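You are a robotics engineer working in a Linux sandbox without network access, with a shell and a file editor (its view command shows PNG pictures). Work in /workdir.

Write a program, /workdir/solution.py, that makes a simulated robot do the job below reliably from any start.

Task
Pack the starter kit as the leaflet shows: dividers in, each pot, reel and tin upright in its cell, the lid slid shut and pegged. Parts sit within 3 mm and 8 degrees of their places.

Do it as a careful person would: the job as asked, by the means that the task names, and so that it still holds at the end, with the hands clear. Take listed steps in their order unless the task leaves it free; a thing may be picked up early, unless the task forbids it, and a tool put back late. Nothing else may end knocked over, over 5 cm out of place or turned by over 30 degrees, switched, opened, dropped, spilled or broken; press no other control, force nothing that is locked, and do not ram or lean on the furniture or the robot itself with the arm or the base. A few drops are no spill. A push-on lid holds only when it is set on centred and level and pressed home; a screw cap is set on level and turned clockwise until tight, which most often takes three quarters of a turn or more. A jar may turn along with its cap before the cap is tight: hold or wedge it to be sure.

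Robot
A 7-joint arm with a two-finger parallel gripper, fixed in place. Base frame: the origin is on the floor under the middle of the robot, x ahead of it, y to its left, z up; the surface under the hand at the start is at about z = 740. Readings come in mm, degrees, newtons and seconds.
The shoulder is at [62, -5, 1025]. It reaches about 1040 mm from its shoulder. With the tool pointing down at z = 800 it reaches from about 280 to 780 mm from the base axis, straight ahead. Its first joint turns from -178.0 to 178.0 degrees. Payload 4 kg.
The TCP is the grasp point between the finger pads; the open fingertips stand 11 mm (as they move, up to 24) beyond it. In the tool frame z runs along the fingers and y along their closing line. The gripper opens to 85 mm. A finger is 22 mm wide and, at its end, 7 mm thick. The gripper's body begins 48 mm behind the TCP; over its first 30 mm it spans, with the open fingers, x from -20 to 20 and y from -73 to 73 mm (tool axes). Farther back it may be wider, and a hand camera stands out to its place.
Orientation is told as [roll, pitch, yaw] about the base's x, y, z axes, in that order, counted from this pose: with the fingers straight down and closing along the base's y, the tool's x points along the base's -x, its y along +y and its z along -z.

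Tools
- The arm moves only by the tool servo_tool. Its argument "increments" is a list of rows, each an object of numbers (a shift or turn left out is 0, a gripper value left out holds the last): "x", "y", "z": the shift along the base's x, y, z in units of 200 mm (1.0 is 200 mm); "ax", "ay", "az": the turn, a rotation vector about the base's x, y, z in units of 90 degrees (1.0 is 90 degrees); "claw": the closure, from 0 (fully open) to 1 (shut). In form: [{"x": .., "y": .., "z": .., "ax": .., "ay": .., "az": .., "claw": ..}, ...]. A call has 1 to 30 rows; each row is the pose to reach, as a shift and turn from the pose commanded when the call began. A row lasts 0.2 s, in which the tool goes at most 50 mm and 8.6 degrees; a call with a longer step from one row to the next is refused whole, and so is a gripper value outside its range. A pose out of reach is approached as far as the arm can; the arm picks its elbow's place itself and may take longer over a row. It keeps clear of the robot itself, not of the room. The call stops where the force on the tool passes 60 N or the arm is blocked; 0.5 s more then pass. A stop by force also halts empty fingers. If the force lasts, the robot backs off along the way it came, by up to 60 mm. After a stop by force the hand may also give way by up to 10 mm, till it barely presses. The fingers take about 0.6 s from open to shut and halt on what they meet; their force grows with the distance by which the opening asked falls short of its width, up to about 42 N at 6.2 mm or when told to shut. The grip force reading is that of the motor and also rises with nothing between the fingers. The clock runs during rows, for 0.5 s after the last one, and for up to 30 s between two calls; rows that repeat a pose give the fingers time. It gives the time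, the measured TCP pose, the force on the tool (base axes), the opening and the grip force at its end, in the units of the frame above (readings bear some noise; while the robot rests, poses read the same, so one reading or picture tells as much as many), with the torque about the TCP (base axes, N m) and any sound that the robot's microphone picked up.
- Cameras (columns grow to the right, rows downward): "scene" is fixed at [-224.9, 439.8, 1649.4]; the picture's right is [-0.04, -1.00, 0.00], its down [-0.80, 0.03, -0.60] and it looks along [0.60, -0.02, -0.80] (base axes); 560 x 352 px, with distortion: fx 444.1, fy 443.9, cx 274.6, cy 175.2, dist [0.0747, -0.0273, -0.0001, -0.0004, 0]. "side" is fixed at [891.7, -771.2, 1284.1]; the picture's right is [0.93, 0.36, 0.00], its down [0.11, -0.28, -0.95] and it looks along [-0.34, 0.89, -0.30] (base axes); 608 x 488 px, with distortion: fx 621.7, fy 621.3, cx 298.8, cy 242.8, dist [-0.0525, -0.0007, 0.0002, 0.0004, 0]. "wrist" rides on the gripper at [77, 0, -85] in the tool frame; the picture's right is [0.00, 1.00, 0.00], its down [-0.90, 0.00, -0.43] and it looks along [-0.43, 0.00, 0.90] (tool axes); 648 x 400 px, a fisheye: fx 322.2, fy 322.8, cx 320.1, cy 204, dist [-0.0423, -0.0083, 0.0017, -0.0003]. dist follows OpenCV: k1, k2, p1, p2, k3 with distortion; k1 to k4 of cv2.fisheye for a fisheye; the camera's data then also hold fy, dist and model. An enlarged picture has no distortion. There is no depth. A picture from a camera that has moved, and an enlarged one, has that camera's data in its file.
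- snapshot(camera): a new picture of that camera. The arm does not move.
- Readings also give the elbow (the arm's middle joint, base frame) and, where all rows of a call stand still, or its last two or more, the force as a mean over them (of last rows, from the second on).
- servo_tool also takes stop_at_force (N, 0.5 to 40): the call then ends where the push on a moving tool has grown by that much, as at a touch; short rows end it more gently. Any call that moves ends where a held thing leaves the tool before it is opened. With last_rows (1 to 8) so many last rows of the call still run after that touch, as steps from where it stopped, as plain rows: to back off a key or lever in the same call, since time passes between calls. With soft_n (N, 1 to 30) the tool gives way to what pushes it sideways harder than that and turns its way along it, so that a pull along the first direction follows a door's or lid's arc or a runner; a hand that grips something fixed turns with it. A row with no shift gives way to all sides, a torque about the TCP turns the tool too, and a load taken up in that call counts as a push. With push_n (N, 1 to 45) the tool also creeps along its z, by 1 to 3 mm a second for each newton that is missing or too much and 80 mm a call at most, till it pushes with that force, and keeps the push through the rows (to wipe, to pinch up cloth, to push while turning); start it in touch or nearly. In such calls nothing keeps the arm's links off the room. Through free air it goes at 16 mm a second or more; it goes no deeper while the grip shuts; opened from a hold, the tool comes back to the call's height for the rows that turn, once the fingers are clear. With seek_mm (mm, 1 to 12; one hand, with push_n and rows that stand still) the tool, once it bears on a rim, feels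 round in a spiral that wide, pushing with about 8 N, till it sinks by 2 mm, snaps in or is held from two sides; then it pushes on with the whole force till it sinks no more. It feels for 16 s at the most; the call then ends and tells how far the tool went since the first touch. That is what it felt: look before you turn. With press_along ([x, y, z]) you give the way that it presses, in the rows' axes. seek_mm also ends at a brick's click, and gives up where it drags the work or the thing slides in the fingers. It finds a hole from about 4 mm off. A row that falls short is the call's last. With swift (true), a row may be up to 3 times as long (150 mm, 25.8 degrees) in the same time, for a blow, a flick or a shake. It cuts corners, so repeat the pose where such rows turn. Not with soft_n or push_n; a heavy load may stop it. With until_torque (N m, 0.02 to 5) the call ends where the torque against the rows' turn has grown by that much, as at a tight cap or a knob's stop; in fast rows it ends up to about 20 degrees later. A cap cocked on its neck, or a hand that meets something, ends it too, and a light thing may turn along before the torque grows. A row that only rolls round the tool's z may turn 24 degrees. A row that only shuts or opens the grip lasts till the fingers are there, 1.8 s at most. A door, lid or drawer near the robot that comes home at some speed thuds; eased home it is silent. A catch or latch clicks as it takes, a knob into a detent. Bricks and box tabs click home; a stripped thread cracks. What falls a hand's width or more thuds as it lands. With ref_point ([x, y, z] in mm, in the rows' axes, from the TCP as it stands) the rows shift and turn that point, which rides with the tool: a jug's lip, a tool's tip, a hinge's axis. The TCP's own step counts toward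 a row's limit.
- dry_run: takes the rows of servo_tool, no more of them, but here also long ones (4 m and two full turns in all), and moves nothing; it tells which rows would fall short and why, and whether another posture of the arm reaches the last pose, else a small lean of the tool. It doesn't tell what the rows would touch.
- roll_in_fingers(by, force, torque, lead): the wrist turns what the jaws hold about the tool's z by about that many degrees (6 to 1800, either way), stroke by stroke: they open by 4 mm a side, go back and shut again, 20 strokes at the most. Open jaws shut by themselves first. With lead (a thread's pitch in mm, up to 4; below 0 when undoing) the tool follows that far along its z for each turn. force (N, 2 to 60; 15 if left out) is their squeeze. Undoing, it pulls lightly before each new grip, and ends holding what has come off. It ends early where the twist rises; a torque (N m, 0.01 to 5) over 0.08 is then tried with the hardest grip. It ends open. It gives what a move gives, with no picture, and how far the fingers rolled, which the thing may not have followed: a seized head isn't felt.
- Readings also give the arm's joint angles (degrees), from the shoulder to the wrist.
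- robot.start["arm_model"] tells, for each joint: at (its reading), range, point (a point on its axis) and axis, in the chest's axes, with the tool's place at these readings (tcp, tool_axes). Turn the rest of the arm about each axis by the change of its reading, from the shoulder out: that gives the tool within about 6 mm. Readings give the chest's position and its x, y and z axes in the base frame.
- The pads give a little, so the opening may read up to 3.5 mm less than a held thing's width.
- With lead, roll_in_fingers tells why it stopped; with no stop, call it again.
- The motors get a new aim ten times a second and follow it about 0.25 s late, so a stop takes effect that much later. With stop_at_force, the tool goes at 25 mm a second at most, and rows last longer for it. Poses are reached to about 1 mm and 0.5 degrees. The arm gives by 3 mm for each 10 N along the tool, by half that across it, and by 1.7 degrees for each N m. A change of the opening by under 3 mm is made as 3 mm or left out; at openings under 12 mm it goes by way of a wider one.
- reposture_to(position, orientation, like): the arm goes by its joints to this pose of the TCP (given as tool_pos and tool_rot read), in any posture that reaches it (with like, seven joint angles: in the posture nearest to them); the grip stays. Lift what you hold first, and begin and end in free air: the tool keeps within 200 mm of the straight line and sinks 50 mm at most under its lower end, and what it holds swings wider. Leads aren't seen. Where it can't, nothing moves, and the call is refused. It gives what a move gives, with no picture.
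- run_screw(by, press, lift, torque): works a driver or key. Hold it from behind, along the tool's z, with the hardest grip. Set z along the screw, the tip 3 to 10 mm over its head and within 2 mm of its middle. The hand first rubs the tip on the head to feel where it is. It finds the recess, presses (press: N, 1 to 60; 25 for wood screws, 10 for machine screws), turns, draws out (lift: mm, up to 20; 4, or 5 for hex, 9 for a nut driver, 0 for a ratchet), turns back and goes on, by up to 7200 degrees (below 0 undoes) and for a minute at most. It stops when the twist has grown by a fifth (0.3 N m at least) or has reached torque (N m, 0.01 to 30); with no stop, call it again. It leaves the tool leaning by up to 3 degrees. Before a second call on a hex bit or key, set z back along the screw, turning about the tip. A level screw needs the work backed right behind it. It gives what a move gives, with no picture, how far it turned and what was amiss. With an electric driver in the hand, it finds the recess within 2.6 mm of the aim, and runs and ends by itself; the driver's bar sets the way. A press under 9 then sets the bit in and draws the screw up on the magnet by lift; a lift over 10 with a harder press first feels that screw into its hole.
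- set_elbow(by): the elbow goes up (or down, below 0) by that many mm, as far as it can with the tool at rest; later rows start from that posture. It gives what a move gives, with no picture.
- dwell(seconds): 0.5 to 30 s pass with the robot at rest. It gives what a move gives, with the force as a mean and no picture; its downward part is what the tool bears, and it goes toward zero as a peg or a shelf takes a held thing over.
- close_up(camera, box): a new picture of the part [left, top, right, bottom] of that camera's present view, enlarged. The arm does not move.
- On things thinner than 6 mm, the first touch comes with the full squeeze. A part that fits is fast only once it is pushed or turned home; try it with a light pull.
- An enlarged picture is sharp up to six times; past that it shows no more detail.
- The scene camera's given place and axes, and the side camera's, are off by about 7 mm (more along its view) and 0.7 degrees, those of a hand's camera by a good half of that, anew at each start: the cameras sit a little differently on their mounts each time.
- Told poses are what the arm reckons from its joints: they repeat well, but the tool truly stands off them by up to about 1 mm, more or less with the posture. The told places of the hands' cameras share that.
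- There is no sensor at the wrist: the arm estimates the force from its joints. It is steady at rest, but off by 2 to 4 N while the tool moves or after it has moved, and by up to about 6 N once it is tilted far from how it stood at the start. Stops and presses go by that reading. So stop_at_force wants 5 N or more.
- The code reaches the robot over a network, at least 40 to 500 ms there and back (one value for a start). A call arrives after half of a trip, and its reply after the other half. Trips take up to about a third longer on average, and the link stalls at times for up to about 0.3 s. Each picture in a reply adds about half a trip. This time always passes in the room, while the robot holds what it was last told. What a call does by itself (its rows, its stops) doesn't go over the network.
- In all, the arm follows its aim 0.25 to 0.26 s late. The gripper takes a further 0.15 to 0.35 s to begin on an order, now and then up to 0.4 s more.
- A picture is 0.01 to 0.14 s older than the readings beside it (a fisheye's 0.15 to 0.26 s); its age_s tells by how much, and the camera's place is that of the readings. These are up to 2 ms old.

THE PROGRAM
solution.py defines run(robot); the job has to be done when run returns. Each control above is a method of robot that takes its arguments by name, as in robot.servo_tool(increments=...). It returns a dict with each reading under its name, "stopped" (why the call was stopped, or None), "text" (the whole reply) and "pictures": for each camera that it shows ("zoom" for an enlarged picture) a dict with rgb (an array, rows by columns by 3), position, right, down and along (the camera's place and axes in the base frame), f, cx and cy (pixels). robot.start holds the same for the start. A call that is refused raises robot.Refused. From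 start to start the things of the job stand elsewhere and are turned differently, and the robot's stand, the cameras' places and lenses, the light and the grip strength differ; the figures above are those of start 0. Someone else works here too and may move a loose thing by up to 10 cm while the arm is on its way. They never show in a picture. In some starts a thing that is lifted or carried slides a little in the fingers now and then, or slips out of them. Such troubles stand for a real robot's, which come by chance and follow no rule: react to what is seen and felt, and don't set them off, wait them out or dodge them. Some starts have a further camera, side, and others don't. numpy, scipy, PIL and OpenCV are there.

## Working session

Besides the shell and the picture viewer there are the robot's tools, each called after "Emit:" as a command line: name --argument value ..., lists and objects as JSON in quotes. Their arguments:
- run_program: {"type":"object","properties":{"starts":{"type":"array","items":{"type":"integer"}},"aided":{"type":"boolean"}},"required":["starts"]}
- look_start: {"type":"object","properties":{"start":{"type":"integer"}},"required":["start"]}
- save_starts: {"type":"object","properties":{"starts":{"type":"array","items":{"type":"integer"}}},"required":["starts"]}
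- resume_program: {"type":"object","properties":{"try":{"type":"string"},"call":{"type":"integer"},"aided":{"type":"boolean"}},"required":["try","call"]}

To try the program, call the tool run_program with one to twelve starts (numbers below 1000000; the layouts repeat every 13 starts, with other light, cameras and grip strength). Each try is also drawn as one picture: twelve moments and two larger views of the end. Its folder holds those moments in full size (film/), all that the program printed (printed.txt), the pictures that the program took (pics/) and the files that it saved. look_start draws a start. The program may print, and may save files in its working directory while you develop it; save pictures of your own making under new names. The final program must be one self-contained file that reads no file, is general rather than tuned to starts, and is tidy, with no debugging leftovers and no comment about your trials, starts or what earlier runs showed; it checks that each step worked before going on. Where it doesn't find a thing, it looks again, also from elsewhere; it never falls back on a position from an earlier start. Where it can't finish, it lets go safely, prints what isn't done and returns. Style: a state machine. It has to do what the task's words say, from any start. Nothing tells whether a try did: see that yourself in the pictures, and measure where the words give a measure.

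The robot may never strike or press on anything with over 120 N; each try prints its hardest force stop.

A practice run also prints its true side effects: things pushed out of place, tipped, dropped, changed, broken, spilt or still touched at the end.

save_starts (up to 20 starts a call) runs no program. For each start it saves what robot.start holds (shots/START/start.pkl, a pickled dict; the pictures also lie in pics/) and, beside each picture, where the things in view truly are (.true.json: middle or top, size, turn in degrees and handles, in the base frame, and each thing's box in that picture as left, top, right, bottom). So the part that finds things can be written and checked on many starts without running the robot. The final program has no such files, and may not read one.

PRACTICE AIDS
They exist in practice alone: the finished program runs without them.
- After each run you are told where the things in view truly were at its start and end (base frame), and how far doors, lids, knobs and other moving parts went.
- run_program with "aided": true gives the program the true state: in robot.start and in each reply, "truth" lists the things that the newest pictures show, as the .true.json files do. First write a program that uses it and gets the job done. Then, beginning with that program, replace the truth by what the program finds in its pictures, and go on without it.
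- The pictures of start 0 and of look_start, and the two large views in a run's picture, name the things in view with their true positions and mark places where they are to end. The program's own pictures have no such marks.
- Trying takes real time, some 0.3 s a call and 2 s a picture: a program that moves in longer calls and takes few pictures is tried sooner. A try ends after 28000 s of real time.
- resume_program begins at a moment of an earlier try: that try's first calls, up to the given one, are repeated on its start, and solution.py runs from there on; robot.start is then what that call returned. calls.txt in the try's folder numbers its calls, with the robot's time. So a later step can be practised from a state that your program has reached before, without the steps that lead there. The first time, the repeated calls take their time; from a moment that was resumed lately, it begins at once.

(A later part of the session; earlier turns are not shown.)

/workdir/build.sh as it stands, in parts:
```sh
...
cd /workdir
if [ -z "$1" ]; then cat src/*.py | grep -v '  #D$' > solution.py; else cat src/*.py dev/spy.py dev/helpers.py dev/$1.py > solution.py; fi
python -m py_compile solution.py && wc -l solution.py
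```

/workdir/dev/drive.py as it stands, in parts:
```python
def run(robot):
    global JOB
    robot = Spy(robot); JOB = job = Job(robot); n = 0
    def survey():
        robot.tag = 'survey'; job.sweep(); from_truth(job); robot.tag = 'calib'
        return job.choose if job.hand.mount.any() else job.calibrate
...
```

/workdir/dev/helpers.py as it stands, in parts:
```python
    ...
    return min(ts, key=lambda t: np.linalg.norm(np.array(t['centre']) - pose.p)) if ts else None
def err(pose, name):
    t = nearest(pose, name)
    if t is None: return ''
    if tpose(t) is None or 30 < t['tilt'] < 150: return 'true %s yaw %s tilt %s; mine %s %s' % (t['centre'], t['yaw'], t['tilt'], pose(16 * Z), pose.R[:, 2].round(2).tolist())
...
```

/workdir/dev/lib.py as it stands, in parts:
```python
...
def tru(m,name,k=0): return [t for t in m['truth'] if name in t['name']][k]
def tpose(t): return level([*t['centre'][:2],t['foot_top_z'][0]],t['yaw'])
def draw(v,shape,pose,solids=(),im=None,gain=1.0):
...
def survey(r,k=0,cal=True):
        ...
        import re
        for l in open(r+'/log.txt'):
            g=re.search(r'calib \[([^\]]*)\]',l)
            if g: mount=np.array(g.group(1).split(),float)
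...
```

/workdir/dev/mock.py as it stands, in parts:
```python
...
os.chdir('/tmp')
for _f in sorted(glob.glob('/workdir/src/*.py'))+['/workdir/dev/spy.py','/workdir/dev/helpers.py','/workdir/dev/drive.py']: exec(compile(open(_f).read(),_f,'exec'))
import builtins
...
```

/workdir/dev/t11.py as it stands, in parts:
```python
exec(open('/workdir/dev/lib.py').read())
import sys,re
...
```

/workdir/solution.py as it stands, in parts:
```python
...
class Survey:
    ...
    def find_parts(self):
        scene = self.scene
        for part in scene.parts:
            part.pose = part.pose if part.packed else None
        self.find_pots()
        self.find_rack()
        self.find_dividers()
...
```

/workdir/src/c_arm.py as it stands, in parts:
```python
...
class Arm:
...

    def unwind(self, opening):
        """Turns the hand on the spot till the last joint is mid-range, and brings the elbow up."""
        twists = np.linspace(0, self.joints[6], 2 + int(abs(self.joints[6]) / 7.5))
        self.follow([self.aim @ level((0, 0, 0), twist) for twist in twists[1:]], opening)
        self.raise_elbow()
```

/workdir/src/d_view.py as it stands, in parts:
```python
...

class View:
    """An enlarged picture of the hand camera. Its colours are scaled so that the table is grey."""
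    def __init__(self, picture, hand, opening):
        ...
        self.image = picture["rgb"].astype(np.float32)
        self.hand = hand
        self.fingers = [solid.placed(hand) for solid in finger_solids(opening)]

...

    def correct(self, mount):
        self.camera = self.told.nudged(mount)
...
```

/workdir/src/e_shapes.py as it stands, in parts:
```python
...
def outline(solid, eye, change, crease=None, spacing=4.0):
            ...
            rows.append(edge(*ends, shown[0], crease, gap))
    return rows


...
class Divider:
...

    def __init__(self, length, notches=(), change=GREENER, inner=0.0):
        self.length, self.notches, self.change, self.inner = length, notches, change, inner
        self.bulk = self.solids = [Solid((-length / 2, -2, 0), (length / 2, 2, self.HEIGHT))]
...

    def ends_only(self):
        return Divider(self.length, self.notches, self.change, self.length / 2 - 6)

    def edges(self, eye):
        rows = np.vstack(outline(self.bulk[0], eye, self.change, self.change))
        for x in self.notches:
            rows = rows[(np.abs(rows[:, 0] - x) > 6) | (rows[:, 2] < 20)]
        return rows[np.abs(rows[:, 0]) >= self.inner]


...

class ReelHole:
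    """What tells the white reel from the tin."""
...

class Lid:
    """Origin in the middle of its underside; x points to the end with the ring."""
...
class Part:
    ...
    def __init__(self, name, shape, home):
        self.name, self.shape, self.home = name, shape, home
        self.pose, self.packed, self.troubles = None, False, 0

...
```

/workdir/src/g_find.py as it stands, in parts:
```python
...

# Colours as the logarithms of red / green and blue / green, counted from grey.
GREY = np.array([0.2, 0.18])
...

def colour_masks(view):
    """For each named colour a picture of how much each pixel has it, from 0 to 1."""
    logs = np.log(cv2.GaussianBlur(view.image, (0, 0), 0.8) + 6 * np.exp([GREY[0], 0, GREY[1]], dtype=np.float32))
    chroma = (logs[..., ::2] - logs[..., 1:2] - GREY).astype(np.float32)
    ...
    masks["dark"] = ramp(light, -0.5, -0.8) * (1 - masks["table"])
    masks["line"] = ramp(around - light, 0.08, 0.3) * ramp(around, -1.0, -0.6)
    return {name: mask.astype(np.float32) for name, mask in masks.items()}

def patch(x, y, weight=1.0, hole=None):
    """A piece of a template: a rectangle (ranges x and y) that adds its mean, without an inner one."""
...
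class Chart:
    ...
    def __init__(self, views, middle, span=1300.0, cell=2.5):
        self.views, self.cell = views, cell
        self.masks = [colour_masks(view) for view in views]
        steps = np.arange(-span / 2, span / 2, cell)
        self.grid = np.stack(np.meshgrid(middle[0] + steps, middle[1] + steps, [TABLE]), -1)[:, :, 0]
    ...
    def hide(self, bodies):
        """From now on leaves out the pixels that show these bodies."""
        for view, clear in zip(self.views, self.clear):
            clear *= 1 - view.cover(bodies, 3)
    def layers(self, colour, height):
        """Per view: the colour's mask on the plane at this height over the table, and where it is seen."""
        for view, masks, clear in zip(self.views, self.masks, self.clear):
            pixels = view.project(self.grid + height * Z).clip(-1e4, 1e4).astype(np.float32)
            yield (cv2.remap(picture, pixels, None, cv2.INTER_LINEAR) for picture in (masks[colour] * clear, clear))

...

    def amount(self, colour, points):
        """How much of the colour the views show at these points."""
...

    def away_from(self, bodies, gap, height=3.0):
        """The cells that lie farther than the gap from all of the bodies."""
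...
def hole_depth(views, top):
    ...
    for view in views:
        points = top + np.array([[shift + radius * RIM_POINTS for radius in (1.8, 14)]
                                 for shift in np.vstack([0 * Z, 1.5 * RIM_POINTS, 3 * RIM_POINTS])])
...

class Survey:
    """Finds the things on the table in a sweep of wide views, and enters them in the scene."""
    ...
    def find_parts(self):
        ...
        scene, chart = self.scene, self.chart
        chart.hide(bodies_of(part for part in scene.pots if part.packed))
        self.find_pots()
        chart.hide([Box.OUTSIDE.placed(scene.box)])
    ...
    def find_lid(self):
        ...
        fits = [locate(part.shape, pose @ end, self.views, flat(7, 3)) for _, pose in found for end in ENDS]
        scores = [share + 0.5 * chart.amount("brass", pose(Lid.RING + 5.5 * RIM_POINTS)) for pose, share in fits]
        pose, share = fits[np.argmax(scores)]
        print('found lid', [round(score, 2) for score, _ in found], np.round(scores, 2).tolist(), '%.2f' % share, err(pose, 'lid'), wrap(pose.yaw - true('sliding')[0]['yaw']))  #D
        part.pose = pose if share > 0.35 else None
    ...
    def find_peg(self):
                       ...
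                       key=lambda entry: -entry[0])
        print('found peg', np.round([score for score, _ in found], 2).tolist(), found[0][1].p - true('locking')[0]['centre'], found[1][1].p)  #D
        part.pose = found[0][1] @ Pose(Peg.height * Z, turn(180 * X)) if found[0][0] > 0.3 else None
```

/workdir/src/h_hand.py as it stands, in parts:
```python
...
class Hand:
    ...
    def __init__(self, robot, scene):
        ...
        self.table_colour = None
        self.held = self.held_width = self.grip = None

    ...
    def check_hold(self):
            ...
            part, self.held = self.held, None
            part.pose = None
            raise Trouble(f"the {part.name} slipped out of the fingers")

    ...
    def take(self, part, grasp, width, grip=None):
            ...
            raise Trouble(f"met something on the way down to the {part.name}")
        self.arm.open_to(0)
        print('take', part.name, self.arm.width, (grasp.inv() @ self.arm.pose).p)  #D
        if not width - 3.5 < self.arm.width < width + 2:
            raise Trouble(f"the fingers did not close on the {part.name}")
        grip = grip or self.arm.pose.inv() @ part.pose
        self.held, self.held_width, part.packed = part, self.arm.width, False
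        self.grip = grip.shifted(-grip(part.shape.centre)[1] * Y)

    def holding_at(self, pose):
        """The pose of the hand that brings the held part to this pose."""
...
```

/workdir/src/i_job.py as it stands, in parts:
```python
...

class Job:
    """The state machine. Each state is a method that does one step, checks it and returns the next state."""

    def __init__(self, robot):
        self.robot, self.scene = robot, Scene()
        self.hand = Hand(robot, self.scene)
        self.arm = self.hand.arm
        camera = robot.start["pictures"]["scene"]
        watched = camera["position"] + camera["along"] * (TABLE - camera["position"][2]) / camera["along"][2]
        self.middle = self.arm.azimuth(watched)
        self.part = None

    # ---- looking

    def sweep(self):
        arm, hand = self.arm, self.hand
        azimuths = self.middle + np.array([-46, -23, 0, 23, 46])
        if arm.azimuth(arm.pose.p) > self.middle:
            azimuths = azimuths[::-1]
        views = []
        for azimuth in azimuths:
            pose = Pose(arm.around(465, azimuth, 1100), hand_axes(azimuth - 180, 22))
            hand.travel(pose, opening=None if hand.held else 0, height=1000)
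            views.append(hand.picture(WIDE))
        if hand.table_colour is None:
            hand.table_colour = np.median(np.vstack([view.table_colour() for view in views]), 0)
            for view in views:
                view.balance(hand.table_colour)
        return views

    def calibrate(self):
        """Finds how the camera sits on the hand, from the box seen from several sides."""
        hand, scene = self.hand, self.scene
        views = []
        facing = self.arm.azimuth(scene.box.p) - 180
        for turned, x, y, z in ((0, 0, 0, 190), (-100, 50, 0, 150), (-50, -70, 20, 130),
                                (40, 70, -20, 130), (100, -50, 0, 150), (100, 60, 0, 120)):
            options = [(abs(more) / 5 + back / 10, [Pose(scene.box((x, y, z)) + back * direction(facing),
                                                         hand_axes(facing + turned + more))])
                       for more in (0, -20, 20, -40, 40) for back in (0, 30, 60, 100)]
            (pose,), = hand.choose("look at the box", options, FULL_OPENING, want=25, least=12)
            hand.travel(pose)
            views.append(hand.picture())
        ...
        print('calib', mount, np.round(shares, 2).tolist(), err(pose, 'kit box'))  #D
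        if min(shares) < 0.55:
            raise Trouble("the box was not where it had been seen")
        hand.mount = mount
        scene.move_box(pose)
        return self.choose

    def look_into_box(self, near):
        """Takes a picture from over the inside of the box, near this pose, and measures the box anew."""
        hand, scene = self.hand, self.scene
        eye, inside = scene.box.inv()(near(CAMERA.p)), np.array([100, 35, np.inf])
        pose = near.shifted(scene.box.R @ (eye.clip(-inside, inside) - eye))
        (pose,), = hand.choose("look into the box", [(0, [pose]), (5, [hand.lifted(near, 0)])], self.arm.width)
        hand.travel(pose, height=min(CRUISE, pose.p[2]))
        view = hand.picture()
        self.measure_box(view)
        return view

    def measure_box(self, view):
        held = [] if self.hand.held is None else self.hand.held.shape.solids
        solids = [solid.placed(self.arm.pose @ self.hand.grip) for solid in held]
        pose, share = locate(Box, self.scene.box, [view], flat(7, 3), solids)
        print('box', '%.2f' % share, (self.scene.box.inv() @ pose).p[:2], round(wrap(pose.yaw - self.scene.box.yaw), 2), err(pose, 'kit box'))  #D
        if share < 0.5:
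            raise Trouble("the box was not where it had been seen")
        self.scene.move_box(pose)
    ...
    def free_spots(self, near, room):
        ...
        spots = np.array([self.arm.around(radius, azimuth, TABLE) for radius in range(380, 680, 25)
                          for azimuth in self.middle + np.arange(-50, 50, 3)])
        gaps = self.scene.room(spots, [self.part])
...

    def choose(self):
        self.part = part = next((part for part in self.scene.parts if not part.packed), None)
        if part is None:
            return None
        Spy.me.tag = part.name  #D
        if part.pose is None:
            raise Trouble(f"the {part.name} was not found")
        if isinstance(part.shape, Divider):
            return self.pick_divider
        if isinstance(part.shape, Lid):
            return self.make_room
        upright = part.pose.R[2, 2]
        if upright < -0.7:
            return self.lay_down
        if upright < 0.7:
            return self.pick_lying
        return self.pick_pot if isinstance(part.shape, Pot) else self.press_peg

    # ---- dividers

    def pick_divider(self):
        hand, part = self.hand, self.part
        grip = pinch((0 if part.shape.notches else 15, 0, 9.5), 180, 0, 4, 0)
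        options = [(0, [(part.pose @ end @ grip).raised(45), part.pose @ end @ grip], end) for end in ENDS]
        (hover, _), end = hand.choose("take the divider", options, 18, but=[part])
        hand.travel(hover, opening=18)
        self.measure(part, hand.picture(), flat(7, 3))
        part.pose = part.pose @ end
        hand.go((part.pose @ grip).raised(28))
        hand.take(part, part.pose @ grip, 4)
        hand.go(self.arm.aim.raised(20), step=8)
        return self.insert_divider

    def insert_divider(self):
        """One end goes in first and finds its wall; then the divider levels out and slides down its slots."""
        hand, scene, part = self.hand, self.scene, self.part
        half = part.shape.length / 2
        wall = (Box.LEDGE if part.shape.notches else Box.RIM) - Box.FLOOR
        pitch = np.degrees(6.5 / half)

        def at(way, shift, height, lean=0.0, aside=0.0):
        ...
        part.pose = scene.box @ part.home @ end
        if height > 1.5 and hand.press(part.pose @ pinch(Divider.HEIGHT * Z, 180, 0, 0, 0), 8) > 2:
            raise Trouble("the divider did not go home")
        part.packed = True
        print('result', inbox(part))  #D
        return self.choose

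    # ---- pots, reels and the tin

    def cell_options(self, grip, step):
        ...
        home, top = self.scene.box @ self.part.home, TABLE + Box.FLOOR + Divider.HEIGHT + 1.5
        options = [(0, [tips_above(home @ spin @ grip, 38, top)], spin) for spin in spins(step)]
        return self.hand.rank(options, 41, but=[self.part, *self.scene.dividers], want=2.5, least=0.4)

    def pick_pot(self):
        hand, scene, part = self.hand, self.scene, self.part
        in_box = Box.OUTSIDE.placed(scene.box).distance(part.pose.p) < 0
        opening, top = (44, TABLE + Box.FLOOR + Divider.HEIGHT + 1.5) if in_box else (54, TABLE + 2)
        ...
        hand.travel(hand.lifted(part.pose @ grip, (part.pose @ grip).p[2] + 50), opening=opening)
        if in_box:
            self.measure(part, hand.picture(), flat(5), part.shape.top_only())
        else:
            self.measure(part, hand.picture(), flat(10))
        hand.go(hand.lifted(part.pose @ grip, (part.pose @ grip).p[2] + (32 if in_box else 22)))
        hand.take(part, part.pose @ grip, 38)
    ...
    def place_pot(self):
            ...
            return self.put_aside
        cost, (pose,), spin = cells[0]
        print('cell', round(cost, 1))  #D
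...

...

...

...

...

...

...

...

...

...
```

View /workdir/v/m.png

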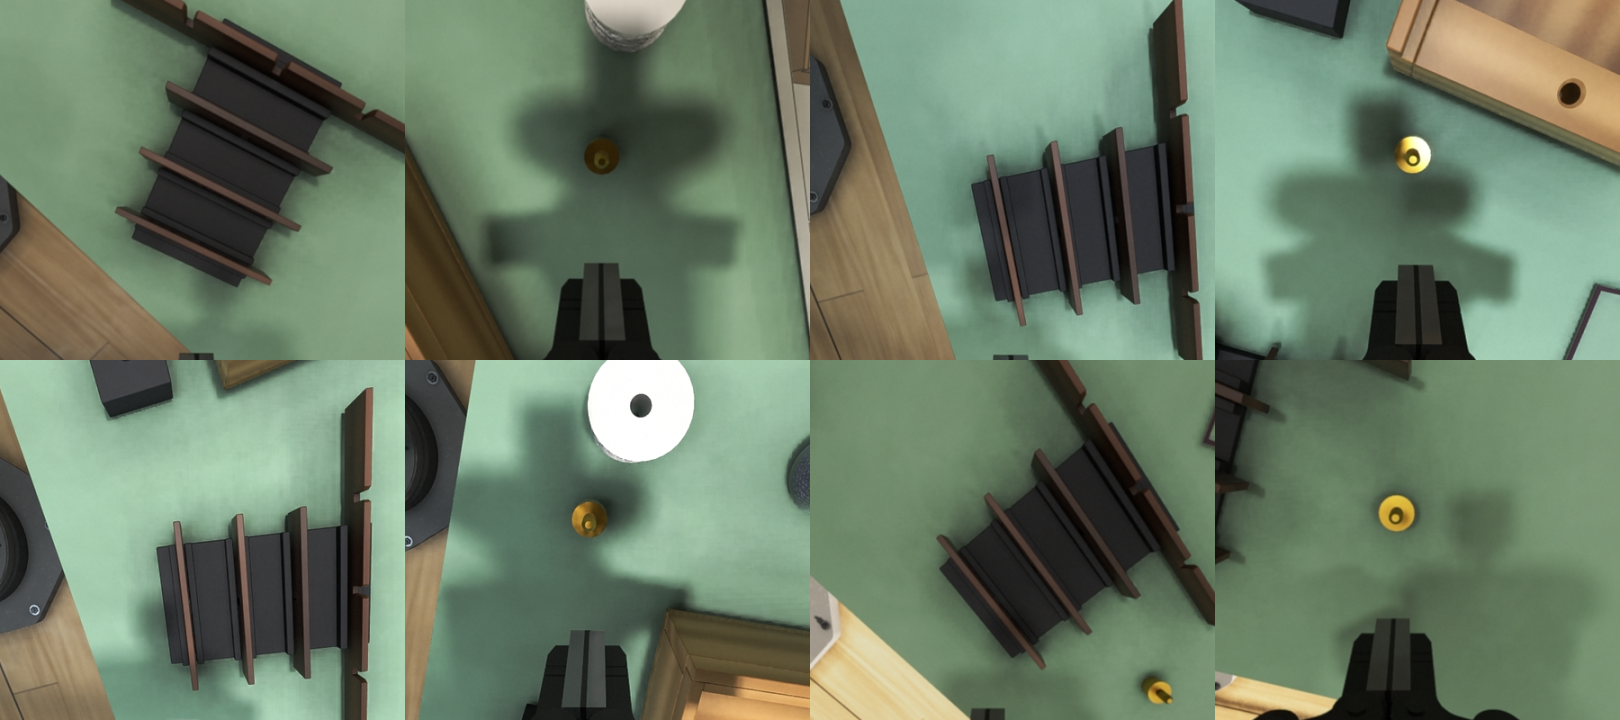

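```bash
cd /workdir && cat > dev/t12.py <<'E'
exec(open('/workdir/dev/lib.py').read())
import sys,re
im=np.full((800,900,3),255,np.uint8)
def xy(c): return int(300+c[0]*600),int(150-c[1]*600)
cv2.line(im,xy((-2,0)),xy((2,0)),(200,200,200));cv2.line(im,xy((0,-2)),xy((0,2)),(200,200,200))
for n,h in HUES.items(): cv2.line(im,xy((0,0)),xy(h),(150,150,150)); cv2.putText(im,n,xy(h),0,.5,(0,0,0))
def put(v,p,col,solids=()):
    p=p[v.sees(p,solids)]
    if len(p)<2: return
    for c in cv2.remap(cv2.GaussianBlur(v.image,(0,0),.8),v.project(p)[None].astype(np.float32),None,1)[0]:
        l=np.log(c+6*np.exp([GREY[0],0,GREY[1]])); cv2.circle(im,xy(l[::2]-l[1]-GREY),1,col,-1)
rng=np.random.default_rng(0)
for r in sorted(glob.glob('runs/01[356]*')):
    M=load(r); col=np.median(np.vstack([view(m).table_colour() for m in M if m['tag']=='survey']),0)
    mount=np.array(re.findall(r'calib \[([^\]]*)\]',open(r+'/log.txt').read())[-1].split(),float)
    for m in M[:24]:
        if m['tag']=='survey': continue
        v=view(m,col,mount); B=tpose(tru(m,'kit box')); D=[(tpose(t),211 if 'long' in t['name'] else 103) for t in m['truth'] if 'divider' in t['name'] and 'rack' not in t['name'] and t['foot_top_z'][0]<750]
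        S=[s.placed(B) for s in Box.solids]+[Divider(L).solids[0].placed(P) for P,L in D]
        if m['tag']=='calib':
            put(v,B(np.c_[rng.uniform(-105,95,12),rng.uniform(-48,48,12),np.full(12,8)]),(0,160,255),S)
            put(v,B(np.c_[rng.uniform(-105,95,12),rng.choice([-52,52],12),rng.uniform(10,48,12)]),(0,200,0),S)
        else:
          for P,L in D:
            x=rng.uniform(-45,45,10); x=x[abs(x)>6]
            put(v,P(np.c_[x,0*x,0*x+28]),(0,0,255),S)
            for s in(2,-2):
                if s*P.inv()(v.camera.p)[1]>60: put(v,P(np.c_[x,0*x+s,0*x+20]),(255,0,0),S)
cv2.imwrite('v/m.png',im)
E
python dev/t12.py
```

```text
(no output)
```

View /workdir/v/m.png

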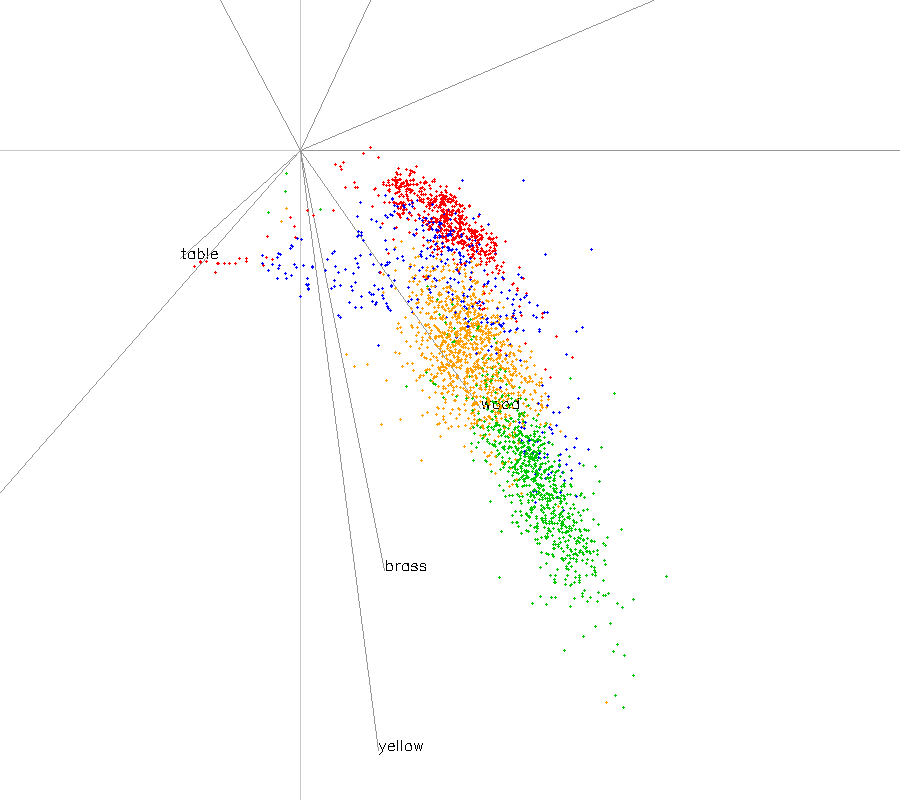

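```bash
cd /workdir && for r in 013_start3 013_start6; do sed -n '/== make_room/,$p' runs/$r/log.txt | cut -c1-190 | grep -v -E "==|^\[[0-9]+ [0-9]+s\] \[\{"; done
```

```text
[203 365s] measure lid 0.80 [-0.4 -0.1  0. ] err [ 0.3 -0.3  0. ] -0.0
[203 365s] fetch tilt 10 50 [ 0.   2.6 28.2]
[206 374s] take lid 50.0 [ 0.4  0.1 -0.2]
[214 394s] measure lid 0.77 [-0.   0.9  0. ] err [-0.4 -0.9  0. ] -0.1
[217 399s] take lid 14.0 [ 0.4 -0.  -0.4]
[218 399s]  in hand 0.66 [-0.28, -0.14, -0.01] [-0.21, 0.04, 0.04]
[220 403s] box 0.95 [-0.4  0.4] -0.05 err [-0.2  0.1  0. ] 0.6
[220 403s]  in hand 0.86 [-0.3, 0.08, 0.51] [0.05, 0.05, 0.13]
[221 407s]    hover [222.5  -2.5  77.3] [-6.  -0.3  0.2] [-0.4  0.9 -0.7] [0.17, 0.18, 0.0] None
[222 408s]    low [223.5  -2.8  62.6] [-6.  -0.4  0.2] [ 1.3  0.1 -0.9] [-0.06, -0.11, -0.01] None
[223 412s]    level [222.9   0.2  52.1] [ 0.2 -0.  -0.1] [0.7 0.1 0.2] [-0.1, 0.02, 0.0] None
[224 414s]    entered [197.9  -0.3  52.3] [ 0.2 -0.1 -0.1] [ 1.3  0.4 -1.8] [-0.22, -0.06, -0.05] None
[225 418s]    half [110.1   0.1  52.2] [ 0.2 -0.1 -0.1] [ 0.9  0.5 -0.8] [-0.18, 0.01, -0.05] None
[226 423s]    shut [ 2.1 -0.3 52.5] [ 0.2 -0.2  0. ] [ 3.2 -0.3 -0.5] [0.1, 0.34, 0.01] None
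[231 430s] box 0.98 [ 0.5 -0.4] 0.18 err [-0.3  0.8  0. ] -0.2
[231 430s] measure lid 0.60 [-1.4 -0.1  0. ] err [ 0.  -0.4  0. ] -0.2
[231 430s] result lid at [-1.1 -0.4] yaw 0 tilt 0 z [792.0, 816.0] seen [ 1.1 -0.1 52. ]
[233 433s] measure peg 0.77 [-0.7  0.5  0. ] err [-0.7 -0.5  0. ] 54.0
[237 442s] take peg 16.0 [ 0.2  0.2 -0. ]
[245 462s] measure peg 0.55 [ 0.   2.  -1.4] true [684.0, 207.0, 748.0] yaw 7.0 tilt 91; mine [683.3 207.9 748. ] [0.14, -0.99, 0.0]
[248 470s] take peg 15.6 [ 0.1  0.1 -0.2]
[250 474s] box 0.90 [-0.1  0.3] -0.11 err [-0.4  0.5  0. ] -0.3
[252 477s]    hover [110.5  -0.1  67.7] tilt 0.0 [-0.6  0.4 -2.8] [0.06, -0.02, 0.0] None
[253 480s]    in [110.3  -0.2  47.1] tilt 0.1 [-0.3  0.3 -1.3] [-0.02, 0.06, 0.1] None
[258 492s] press 1.2650371037268542 [-0.8 -0.4  0.7] stopped in row 14: the force on the tool changed by as much as was asked; the commanded pose now lies on the row's line, as far along as 
[243 483s] measure lid 0.84 [-0.8  1.7  0. ] err [0.8 1.7 0. ] -0.3
[243 483s] fetch tilt 10 50 [-0.  -2.6 28.2]
[246 491s] take lid 50.0 [ 0.1  0.1 -0.3]
[254 510s] measure lid 0.90 [ 0.7 -0.6  0. ] err [-0.4  2.2  0. ] -0.1
[257 516s] take lid 14.1 [ 0.1 -0.3 -0.6]
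[258 516s]  in hand 0.93 [-0.1, -0.03, 0.27] [0.04, 0.19, 0.09]
[262 526s] box 1.00 [ 0.3 -0.2] -0.02 err [0.6 1.7 0. ] -0.2
[262 526s]  in hand 0.97 [-0.09, -0.08, 0.14] [0.11, -0.01, 0.13]
[263 528s]    hover [223.6  -2.8  76.7] [-6.1  0.   0. ] [-1.2 -0.  -1.5] [0.03, -0.02, -0.1] None
[264 530s]    low [222.9  -2.7  62.9] [-6.1 -0.1 -0.1] [-0.5  2.2 -2. ] [0.06, -0.15, -0.05] None
[265 534s]    level [222.9  -0.   51.9] [-0.1  0.2 -0.1] [-1.3  1.1 -2.3] [0.11, -0.01, -0.02] None
[266 536s]    entered [197.9  -0.3  52. ] [ 0.   0.1 -0.1] [-0.2  0.1 -2.2] [-0.12, 0.22, -0.15] None
[267 540s]    half [110.3   0.2  51.9] [-0.1  0.1  0. ] [-0.3  1.3 -1.6] [0.06, -0.06, -0.21] None
[268 546s]    shut [ 1.3  0.  52.8] [-0.1  0.   0. ] [ 1.1  2.1 -2. ] [0.12, 0.13, -0.28] None
[273 552s] box 1.00 [0.1 0.6] -0.0 err [0.1 1.3 0. ] -0.2
[273 552s] measure lid 0.76 [-1.1 -0.4  0. ] err [ 0.5 -0.4  0. ] -0.2
[273 552s] result lid at [-0.5 -0.2] yaw 0 tilt 0 z [792.0, 816.0] seen [ 1.4 -0.4 52. ]
[275 556s] measure peg 0.91 [ 0.7 -1.6  0. ] err [0.7 1.6 0. ] -80.0
[279 566s] take peg 16.0 [ 0.1 -0.1 -0.4]
[286 584s] measure peg 0.60 [0.  1.3 0.4] true [323.0, 569.0, 748.0] yaw 75.0 tilt 91; mine [323.8 569.8 748. ] [-0.97, 0.26, 0.0]
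[289 592s] take peg 15.6 [ 0.5  0.3 -0.1]
[291 596s] box 0.95 [-0.1 -0.4] 0.01 err [0.4 1.5 0. ] -0.2
[293 600s]    hover [109.8  -0.4  67.9] tilt 0.2 [-0.8  0.1 -0.8] [0.07, 0.02, -0.15] None
[294 603s]    in [110.1  -0.2  47.6] tilt 0.2 [-1.9  0.4 -2.3] [0.26, 0.24, -0.11] None
[299 616s] press 1.5650371037268087 [0.8 0.1 1. ] stopped in row 15: the force on the tool changed by as much as was asked; the commanded pose now lies on the row's line, as far along as the
[300 618s] TROUBLE the peg did not go home
```

```bash
cd /workdir && python - <<'E'
s=open('src/g_find.py').read()
s=s.replace('''    masks["line"] =''','''    bearing = np.degrees(np.arctan2(chroma[..., 1], chroma[..., 0]))
    masks["brown"] = (ramp(np.abs(bearing + 25), 24, 16) * ramp(np.linalg.norm(chroma, axis=2), 0.07, 0.12)
                      * ramp(np.linalg.norm(chroma, axis=2), 0.7, 0.5) * ramp(light, 0.1, -0.2))
    masks["line"] =''')
a=s.index('    def amount(self'); b=s.index('    def away_from(')
s=s[:a]+s[b:]
s=s.replace('''def patch(x, y''','''def amount(views, colour, points, solids=()):
    """How much of the colour the views show at these points."""
    values = [view.mask(colour)[tuple(view.project(points[view.sees(points, solids)]).round().astype(int).T[::-1])]
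              for view in views]
    return float(np.concatenate(values + [[0.0]]).mean())


def patch(x, y''')
s=s.replace('chart.amount(','amount(self.views, ')
s=s.replace("        self.masks = [colour_masks(view) for view in views]\n","")
s=s.replace("for view, masks, clear in zip(self.views, self.masks, self.clear):","for view, clear in zip(self.views, self.clear):").replace("(masks[colour] * clear, clear)","(view.mask(colour) * clear, clear)")
# the colour part moves before View
a=s.index('# Colours as the logarithms'); b=s.index('def amount(')
colours=s[a:b]; s=s[:a]+s[b:]
open('src/g_find.py','w').write(s)
v=open('src/d_view.py').read()
colours=colours.replace('def colour_masks(view):','def colour_masks(image):').replace('view.image','image')
v=v.replace('class View:',colours+'class View:')
v=v.replace("        self.hand = hand\n","        self.masks = None\n")
v=v.replace('''    def correct(self, mount):''','''    def mask(self, colour):
        self.masks = self.masks or colour_masks(self.image)
        return self.masks[colour]

    def correct(self, mount):''')
open('src/d_view.py','w').write(v)
E
sed -n '/^# Colours/,/^class View/p' src/d_view.py | head -50
```

```text
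# Colours as the logarithms of red / green and blue / green, counted from grey.
GREY = np.array([0.2, 0.18])
HUES = {"table": (-0.2, -0.18), "wood": (0.3, -0.43), "brass": (0.14, -0.7), "red": (1.0, 0.0),
        "yellow": (0.13, -1.0), "green": (-0.58, -0.66), "purple": (0.3, 0.65), "pink": (0.8, 0.34),
        "blue": (-0.33, 0.62)}


def ramp(value, low, high):
    return np.clip((value - low) / (high - low), 0, 1)


def colour_masks(image):
    """For each named colour a picture of how much each pixel has it, from 0 to 1."""
    logs = np.log(cv2.GaussianBlur(image, (0, 0), 0.8) + 6 * np.exp([GREY[0], 0, GREY[1]], dtype=np.float32))
    chroma = (logs[..., ::2] - logs[..., 1:2] - GREY).astype(np.float32)
    masks = {}
    for name, hue in HUES.items():
        size = np.hypot(*hue)
        along, across = chroma @ hue / size, np.abs(chroma @ (hue[1], -hue[0])) / size
        low = 0.25 if name == "table" else 0.45
        masks[name] = (ramp(along / size, low, low + 0.2) * ramp(along / size, 2.1, 1.7)
                       * ramp(across - 0.07 * along, 0.12, 0.06))
    light = logs[..., 1] - np.median(logs[..., 1][masks["table"] >= masks["table"].max() - 0.1])
    grey = ramp(np.linalg.norm(chroma, axis=2), 0.16, 0.09)
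    around = cv2.medianBlur((40 * light + 128).clip(0, 255).astype(np.uint8), 15) / 40 - 3.2
    masks["table"] *= ramp(light, -1.5, -1.2)
    masks["other"] = 1 - masks["table"]
    masks["white"] = grey * ramp(light, -0.8, -0.4)
    masks["dark"] = ramp(light, -0.5, -0.8) * (1 - masks["table"])
    bearing = np.degrees(np.arctan2(chroma[..., 1], chroma[..., 0]))
    masks["brown"] = (ramp(np.abs(bearing + 25), 24, 16) * ramp(np.linalg.norm(chroma, axis=2), 0.07, 0.12)
                      * ramp(np.linalg.norm(chroma, axis=2), 0.7, 0.5) * ramp(light, 0.1, -0.2))
    masks["line"] = ramp(around - light, 0.08, 0.3) * ramp(around, -1.0, -0.6)
    return {name: mask.astype(np.float32) for name, mask in masks.items()}


class View:
```

```bash
cd /workdir && python - <<'E'
s=open('src/i_job.py').read()
# ---- head of the class
a=s.index('class Job:'); b=s.index('    def sweep(self):')
s=s[:a]+'''class Job:
    """The state machine. Each state is a method that does one step, checks it and returns the next state."""

    def __init__(self, robot):
        self.robot, self.scene = robot, Scene()
        self.hand = Hand(robot, self.scene)
        self.arm = self.hand.arm
        camera = robot.start["pictures"]["scene"]
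        self.middle = camera["position"] + camera["along"] * (TABLE - camera["position"][2]) / camera["along"][2]
        self.facing = self.arm.azimuth(self.middle)
        self.part = None
        self.troubles = []

    def run(self, state):
        while state is not None:
            print('==', state.__name__, self.part and self.part.name); checkpoint(self, state)  #D
            try:
                state = state()
            except (Trouble, self.robot.Refused) as trouble:
                print(f"Trouble: {trouble}.")
                self.troubles.append(self.part)
                state = self.recover if self.troubles.count(self.part) <= PATIENCE else self.give_up

    # ---- beginning, trouble and end

    def begin(self):
        self.arm.unwind()
        return self.survey

    def recover(self):
        """Gets the hand empty and clear; then everything is looked at anew."""
        if self.hand.held is not None:
            return self.put_back
        if self.part is not None:
            self.part.in_doubt = True
        self.hand.withdraw()
        return self.survey

    def put_back(self):
        hand, part = self.hand, self.part
        hand.withdraw()
        hand.set_down(hand.taken_at, 12)
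        part.in_doubt = True
        return self.survey

    def give_up(self):
        """Lowers what is held till it stands on something, lets go and rises."""
        try:
            if self.hand.held is not None:
                self.arm.line(self.arm.aim.at_height(TABLE + 25), step=5, stop_at_force=6)
                self.hand.release(8)
            self.hand.withdraw()
        except (Trouble, self.robot.Refused) as trouble:
            print(f"The hand could not be drawn back: {trouble}.")
        print("Not done: " + ", ".join(part.name for part in self.scene.parts if not part.packed) + ".")

    def finish(self):
        self.hand.withdraw()
        print("The kit is packed, shut and pegged.")

    # ---- looking

    def survey(self):
        survey = Survey(self.scene, self.sweep(), self.middle, self.arm.shoulder)
        if not self.hand.mount.any():
            self.calibrate()
            for view in survey.views:
                view.correct(self.hand.mount)
        survey.find_parts()
        return self.choose

'''+s[b:]
s=s.replace("azimuths = self.middle + np.array([-46, -23, 0, 23, 46])\n        if arm.azimuth(arm.pose.p) > self.middle:","azimuths = self.facing + np.array([-46, -23, 0, 23, 46]) + (0, 7, -7)[len(self.troubles) % 3]\n        if arm.azimuth(arm.pose.p) > self.facing:")
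s=s.replace("for azimuth in self.middle + np.arange(-50, 50, 3)])","for azimuth in self.facing + np.arange(-50, 50, 3)])")
s=s.replace("opening=None if hand.held else 0, height=1000)","opening=0, height=1000)")
s=s.replace("""        hand.mount = mount
        scene.move_box(pose)
        return self.choose
""","""        hand.mount = mount
        scene.move_box(pose)
""")
s=s.replace('''options, FULL_OPENING, want=25, least=12)
            hand.travel(pose)''','''options, 0, want=25, least=12)
            hand.travel(pose)''')
s=s.replace("if min(shares) < 0.55:","if min(shares) < 0.4:")
a=s.index('    def choose(self):'); b=s.index('    def pick_divider(self):')
s=s[:a]+'''    def choose(self):
        self.part = part = next((part for part in self.scene.parts if not part.packed), None)
        if part is None:
            return self.finish
        Spy.me.tag = part.name  #D
        if isinstance(part.shape, Divider):
            return self.look_into_rack if part.pose is None else self.pick_divider
        if part.pose is None:
            raise Trouble(f"the {part.name} was not found")
        if isinstance(part.shape, Lid):
            return self.inspect
        upright = part.pose.R[2, 2]
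        if upright < -0.7:
            return self.lay_down
        if upright < 0.7:
            return self.pick_lying
        return self.pick_pot if isinstance(part.shape, Pot) else self.press_peg

    # ---- dividers

    def look_into_rack(self):
        scene = self.scene
        if scene.rack is None:
            raise Trouble("the rack was not found")
        view = self.hand.look_at(scene.rack(20 * Z), 240)
        pose, share = locate(Rack, scene.rack, [view], flat(7, 3))
        if share < 0.3:
            raise Trouble("the rack was not where it had been seen")
        scene.rack = pose
        slots = [pose @ slot for slot in Rack.slots]
        for part in sorted(scene.dividers, key=lambda part: (not part.shape.notches, part.in_doubt)):
            if not part.packed:
                poses = [locate(part.shape, slot, [view], np.array([14, 1.5, 0, 0, 0, 1.5]))[0] for slot in slots]
                shares = [brown_share(part.shape, pose, [view]) for pose in poses]
                print('rack', '%.2f' % share, part.name, np.round(shares, 2).tolist())  #D
                if max(shares) > 0.6:
                    part.pose, part.in_doubt = poses[np.argmax(shares)], False
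                    slots.pop(np.argmax(shares))
        if self.part.pose is None:
            raise Trouble(f"the {self.part.name} was not found")
        return self.choose

'''+s[b:]
s=s.replace('''        part.packed = True
        print('result', inbox(part))  #D
        return self.choose

    # ---- pots''','''        part.packed = True
        print('result', inbox(part))  #D
        return self.choose

    # ---- pots''')
s=s.replace("hand.press(part.pose @ pinch(Divider.HEIGHT * Z, 180, 0, 0, 0), 8) > 2:","hand.press(part.pose @ pinch(Divider.HEIGHT * Z, 180, 0, 0, 0), 8) > 3:")
s=s.replace('''        options = [(0, [tips_above(home @ spin @ grip, 38, top)], spin) for spin in spins(step)]
''','''        poses = [tips_above(home @ spin @ grip, 38, top) for spin in spins(step)]
        options = [(np.linalg.norm(self.detour(pose)) / 50, [pose]) for pose in poses]
''')
s=s.replace("cost, (pose,), spin = cells[0]","cost, (pose,) = cells[0]")
s=s.replace('''        eye, inside = scene.box.inv()(near(CAMERA.p)), np.array([100, 35, np.inf])
        pose = near.shifted(scene.box.R @ (eye.clip(-inside, inside) - eye))
''','''        pose = near.shifted(self.detour(near))
''').replace('''        hand, scene = self.hand, self.scene
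        pose = near.shifted''','''        hand = self.hand
        pose = near.shifted''')
s=s.replace('''    def look_into_box(self, near):''','''    def detour(self, pose):
        """The shift that brings the camera over the inside of the box."""
        eye, inside = self.scene.box.inv()(pose(CAMERA.p)), np.array([100, 35, np.inf])
        return self.scene.box.R @ (eye.clip(-inside, inside) - eye)

    def look_into_box(self, near):''')
s=s.replace('''        if in_box:
            self.measure(part, hand.picture(), flat(5), part.shape.top_only())
        else:
            self.measure(part, hand.picture(), flat(10))
''','''        view = hand.picture()
        if in_box:
            self.measure(part, view, flat(5), part.shape.top_only())
        else:
            self.measure(part, view, flat(10))
        twins = [other for other in scene.pots if other.shape.colour == part.shape.colour and not other.packed]
        print('top', '%.2f' % amount([view], part.shape.colour, part.pose(part.shape.height * Z + 13 * RIM_POINTS)), '%.2f' % hole_depth([view], part.pose(40 * Z)))  #D
        if len(twins) > 1 and (hole_depth([view], part.pose(40 * Z)) > 0.5) != part.shape.is_reel:
            twins[0].pose, twins[1].pose = twins[1].pose, twins[0].pose
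            return self.choose
''').replace("in_box = Box.OUTSIDE.placed(scene.box).distance(part.pose.p) < 0","in_box = scene.in_box(part.pose.p)")
a=s.index('    def check_pot(self):'); b=s.index('    def put_aside(self):')
s=s[:a]+'''    def miss(self, part, view):
        """How far from the middle of its cell the pot stands in the view."""
        scene = self.scene
        part.pose = scene.box @ part.home
        self.measure(part, view, flat(7), part.shape.top_only(), scene.walls())
        if amount([view], part.shape.colour, part.pose(part.shape.height * Z + 14 * RIM_POINTS), scene.walls()) < 0.3:
            raise Trouble(f"the top of the {part.name} was not seen in its cell")
        print('result', inbox(part), 'seen', (scene.box.inv()(part.pose.p) - part.home.p)[:2], 'colour %.2f' % amount([view], part.shape.colour, part.pose(part.shape.height * Z + 14 * RIM_POINTS), scene.walls()))  #D
        return np.linalg.norm(part.pose.p - scene.box(part.home.p))

    def check_pot(self):
        part = self.part
        miss = self.miss(part, self.look_into_box(self.hand.lifted(self.arm.aim, CRUISE)))
        if miss > min(1.8 + 0.25 * part.shifts, 2.8):
            return self.shift_pot
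        part.packed, part.in_doubt = True, False
        return self.choose

    def shift_pot(self):
        """Bears lightly on the pot's top and draws it to the middle of its cell."""
        hand, scene, part = self.hand, self.scene, self.part
        part.shifts += 1
        if part.shifts > PATIENCE:
            raise Trouble(f"the {part.name} would not move to the middle of its cell")
        way = scene.box(part.home.p) - part.pose.p
        top = part.pose(part.shape.height * Z) - 5 * unit(way)
        options = [(np.linalg.norm(self.detour(pose)) / 50, [pose, pose.shifted(way)])
                   for pose in (pinch(top, yaw, 0, 0, 0) for yaw in range(0, 360, 15))]
        (pose, _), = hand.choose(f"shift the {part.name}", options, 0, but=[part], want=4)
        hand.travel(pose.raised(8), opening=0)
        if hand.feel(pose.raised(-4), force=5, step=2):
            hand.go(self.arm.aim.shifted(way + 0.4 * unit(way)), step=1.5)
        print(' drag', way, (pose.inv() @ self.arm.pose).p, self.arm.force)  #D
        hand.go(self.arm.aim.raised(25), step=8)
        return self.check_pot

    def inspect(self):
        """Before the lid goes on, every pot is looked at once more."""
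        scene = self.scene
        view = self.hand.look_at(scene.box(45 * Z), 210)
        self.measure_box(view)
        for part in scene.pots:
            self.part, part.packed = part, False
            if self.miss(part, view) > 2.3 and not part.shifts:
                return self.check_pot
            part.packed = True
        self.part = scene.lid
        return self.make_room

'''+s[b:]
a=s.index('    def slide_lid(self):'); b=s.index('    # ---- the peg')
s=s[:a]+'''    def slide_lid(self):
        """One edge of the nose goes between the walls first and finds its wall; then the lid levels and slides."""
        hand, scene, part = self.hand, self.scene, self.part

        def at(x, shift=0.0, height=0.0, roll=0.0):
            """The hand's pose with the lid's left edge shifted towards its wall, this high over the ledge."""
            left = Pose((x, Lid.HALF_WIDTH + shift, Box.LEDGE + height), turn(-roll * X))
            return hand.holding_at(scene.box @ left @ Pose(-Lid.HALF_WIDTH * Y))

        def out():
            return scene.box.inv()((self.arm.pose @ hand.grip).p)[0]

        def rep(tag): q = scene.box.inv() @ self.arm.pose @ hand.grip; print('  ', tag, q.p, turn_vector(q.R), scene.box.R.T @ self.arm.force)  #D
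        self.look_into_box(at(150, 0, 45))
        start = 104 - Lid.NOSE
        for height in (0, 0.8, -0.8):
            hand.go(at(start, -3, 40), at(start, -3, 24, 6))
            hand.measure_grip(np.array([4, 0.3, 4, 0.3, 8, 0.3]))
            hand.go(at(start, -3, 19, 6))
            if hand.feel(at(start, -3, 5, 6), force=6, step=3):
                raise Trouble("the lid met the rim of the box")
            hand.go(at(start, 1.2, 5, 6), at(start, 1.5, 5), at(start, 0.2, 3), at(start, 0, height - 0.3), step=1.6)
            hand.feel(at(start - 25, 0, height), force=8, step=3)
            rep('entered')  #D
            if out() < start - 21:
                break
            hand.go(at(start + 3, 0, height), at(start + 3, 0, 20), step=3)
        else:
            raise Trouble("the lid did not enter its grooves")
        hand.feel(at(110, 0, 0.3), at(part.home.p[0] - 3, 0, 0.3), force=12, step=5)
        rep('shut')  #D
        hand.release(14)
        hand.go(self.arm.aim.raised(30))
        return self.check_lid

    def check_lid(self):
        hand, scene, part = self.hand, self.scene, self.part
        out = np.clip(scene.box.inv()(part.pose.p)[0], 0, 230)
        view = hand.look_at(scene.box((50 + out / 4, 0, 56)), 190 + out / 3)
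        self.measure_box(view)
        part.pose = scene.box @ level((out, 0, Box.LEDGE))
        self.measure(part, view, np.array([12, 0.5, 0, 0, 0, 0]), solids=scene.walls())
        print('result', inbox(part), 'seen', scene.box.inv()(part.pose.p))  #D
        if scene.box.inv()(part.pose.p)[0] > part.home.p[0] + 0.8:
            return self.push_lid
        part.packed, part.in_doubt = True, False
        return self.choose

    def push_lid(self):
        """Takes the lid that is in its grooves by the knob and slides it on."""
        hand, scene, part = self.hand, self.scene, self.part
        part.shifts += 1
        if part.shifts > PATIENCE:
            raise Trouble("the lid would not shut")
        options = [(0, [pose @ end @ KNOB_GRIP for pose in (part.pose, scene.box @ part.home)]) for end in ENDS]
        (grasp, shut), = hand.choose("slide the lid on", options, 30, but=[part])
        hand.travel(grasp.raised(25), opening=30)
        hand.take(part, grasp, 14)
        hand.feel(shut.shifted(-4 * scene.box.R[:, 0]), force=12 + 3 * part.shifts, step=5)
        hand.release(14)
        hand.go(self.arm.aim.raised(30))
        return self.check_lid

'''+s[b:]
s=s.replace('''        g, share = fit(part.shape, self.arm.pose @ hand.grip, [hand.picture()], np.array([1, 1, 3, 1, 3, 1]), reach=3); d = hand.grip.inv() @ self.arm.pose.inv() @ g  #D
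        print(' in hand', '%.2f' % share, d.p.round(2).tolist(), turn_vector(d.R).round(2).tolist())  #D
''','')
s=s.replace('''        print(true('locking'))  #D
        if hand.press(pose, 15, 20) > 1.5:
            raise Trouble("the peg did not go home")
        hand.picture(); print(true('locking'))  #D
''','''        if not -2 < hand.press(pose, 15, 20) < 3:
            raise Trouble("the peg is not home")
''')
s=s.replace("        hand.picture(); rep('hover'); print(true('locking'), scene.box(Box.HOLE))  #D\n","")
s=s.replace('''

KNOB_GRIP = pinch((0, 0, 6), 0, 0, 14, 0)''','''

def run(robot):
    job = Job(robot)
    job.run(job.begin)''')
s=s.replace('''class Job:''','''KNOB_GRIP = pinch((0, 0, 6), 0, 0, 14, 0)
PATIENCE = 7


class Job:''')
open('src/i_job.py','w').write(s)

s=open('src/c_arm.py').read()
s=s.replace("def unwind(self, opening):","def unwind(self):").replace("for twist in twists[1:]], opening)","for twist in twists[1:]])")
open('src/c_arm.py','w').write(s)

s=open('src/e_shapes.py').read()
s=s.replace("self.pose, self.packed, self.troubles = None, False, 0","self.pose = self.lost_at = None\n        self.packed = self.in_doubt = False\n        self.shifts = 0")
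a=s.index('class ReelHole'); b=s.index('class Lid:'); s=s[:a]+s[b:]
a=s.index('    def ends_only(self)'); b=s.index('    def edges(self, eye):\n        rows = np.vstack(outline(self.bulk[0]'); s=s[:a]+s[b:]
s=s.replace("change=GREENER, inner=0.0):\n        self.length, self.notches, self.change, self.inner = length, notches, change, inner","change=GREENER):\n        self.length, self.notches, self.change = length, notches, change").replace("        return rows[np.abs(rows[:, 0]) >= self.inner]\n","        return rows\n")
open('src/e_shapes.py','w').write(s)

s=open('src/g_find.py').read()
s=s.replace('''class Survey:''','''def brown_share(shape, pose, views, solids=()):
    """How well a divider at this pose agrees with the views: its upper face is brown up to its ends, and no farther."""
    up = pose.R[2]
    face = shape.centre + (2 * np.sign(up[1]) * Y if abs(up[1]) > 0.5 else 14 * np.sign(up[2]) * Z)
    along = np.arange(3, shape.length / 2 - 1, 3.0)
    beyond = shape.length / 2 + np.arange(4, 20, 3.0)
    inner, outer = (amount(views, "brown", pose(face + np.outer(np.r_[-x, x], X)), solids) for x in (along, beyond))
    return inner - outer


class Survey:''')
s=s.replace('''        chart.hide(bodies_of(part for part in scene.pots if part.packed))
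''','''        for part in scene.parts:
            part.pose = part.pose if part.packed else None
        chart.hide(bodies_of(scene.pots))
''').replace("for radius in (1.8, 14)]","for radius in (2.2, 14)]")
open('src/g_find.py','w').write(s)

s=open('src/h_hand.py').read()
s=s.replace("self.held = self.held_width = self.grip = None","self.held = self.held_width = self.grip = self.taken_at = None")
s=s.replace('''            part.pose = None
            raise Trouble''','''            part.pose, part.lost_at = None, (self.arm.pose @ self.grip)(part.shape.centre)
            raise Trouble''')
s=s.replace('''        self.arm.open_to(0)
        print('take', part.name, self.arm.width, (grasp.inv() @ self.arm.pose).p)  #D
        if not width - 3.5 < self.arm.width < width + 2:
''','''        opening = self.arm.width
        self.arm.open_to(0)
        print('take', part.name, self.arm.width, (grasp.inv() @ self.arm.pose).p)  #D
        if not width - 3.5 < self.arm.width < width + 2:
            self.arm.open_to(opening)
''').replace("self.held, self.held_width, part.packed = part, self.arm.width, False","self.held, self.held_width, self.taken_at = part, self.arm.width, grasp")
s=s.replace('''    def holding_at(self''','''    def measure_grip(self, play):
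        """Finds in a picture how the held part sits in the fingers, in case it has slid."""
        pose, share = locate(self.held.shape, self.arm.pose @ self.grip, [self.picture()], play)
        d = self.grip.inv() @ self.arm.pose.inv() @ pose; print(' in hand', '%.2f' % share, d.p.round(2).tolist(), turn_vector(d.R).round(2).tolist())  #D
        if share < 0.4:
            raise Trouble(f"the {self.held.name} has shifted in the fingers")
        self.grip = self.arm.pose.inv() @ pose

    def withdraw(self):
        self.go(self.lifted(self.arm.aim.raised(40), CRUISE + 60 * (self.held is None)))

    def holding_at(self''')
open('src/h_hand.py','w').write(s)

open('dev/drive.py','w').write('''
import copy, os
CK = {}
def checkpoint(job, state):
    h = job.hand
    CK[Spy.me.n] = pickle.dumps(dict(t=Spy.me.state['time_s'], state=state.__name__, middle=job.middle, facing=job.facing, shoulder=job.arm.shoulder, scene=job.scene, part=job.part, aim=job.arm.aim,
                                     hand={k: v for k, v in h.__dict__.items() if k not in ('robot', 'scene', 'arm')}))
    pickle.dump(CK, open('ck.pkl', 'wb'))
def make_job(robot):
    global JOB
    import sys, types
    mod = sys.modules.setdefault(__name__, types.ModuleType(__name__)); mod.__dict__.update(globals())
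    robot = Spy(robot)
    if robot.start['time_s'] < 1:
        JOB = job = Job(robot); return job, job.begin
    cks = [pickle.loads(b) for b in pickle.load(open('/workdir/runs/%s/ck.pkl' % FROM, 'rb')).values()]
    c = min(cks, key=lambda c: abs(c['t'] - robot.start['time_s'])); print('resume', c['state'], c['t'])
    JOB = job = Job.__new__(Job); job.robot = robot; job.scene = c['scene']; job.part = c['part']; job.middle = c['middle']; job.facing = c['facing']; job.troubles = []
    job.hand = h = Hand.__new__(Hand); h.__dict__.update(c['hand']); h.robot = robot; h.scene = job.scene
    job.arm = h.arm = a = Arm.__new__(Arm); a.robot = robot; a.shoulder = c['shoulder']; a.aim = c['aim']
    a.read(robot.servo_tool(increments=[{}]))
    return job, getattr(job, c['state'])
def run(robot):
    job, state = make_job(robot)
    try: job.run(state)
    except Exception: print(traceback.format_exc())
    builtins.print('packed', sum(p.packed for p in job.scene.parts), 'troubles', len(job.troubles))
''')
s=open('dev/helpers.py').read()
s=s.replace("def err(pose, name):\n","def err(pose, name):\n    if pose is None: return 'none'\n")
open('dev/helpers.py','w').write(s)
s=open('src/g_find.py').read()
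s=s.replace(", wrap(pose.yaw - true('sliding')[0]['yaw']))",", [wrap(pose.yaw - t['yaw']) for t in true('sliding')])").replace("found[0][1].p - true('locking')[0]['centre'], found[1][1].p)","[found[0][1].p - t['centre'] for t in true('locking')])")
open('src/g_find.py','w').write(s)
E
./build.sh drive && python -m pyflakes solution.py 2>/dev/null | head
```

```text
1905 solution.py
```

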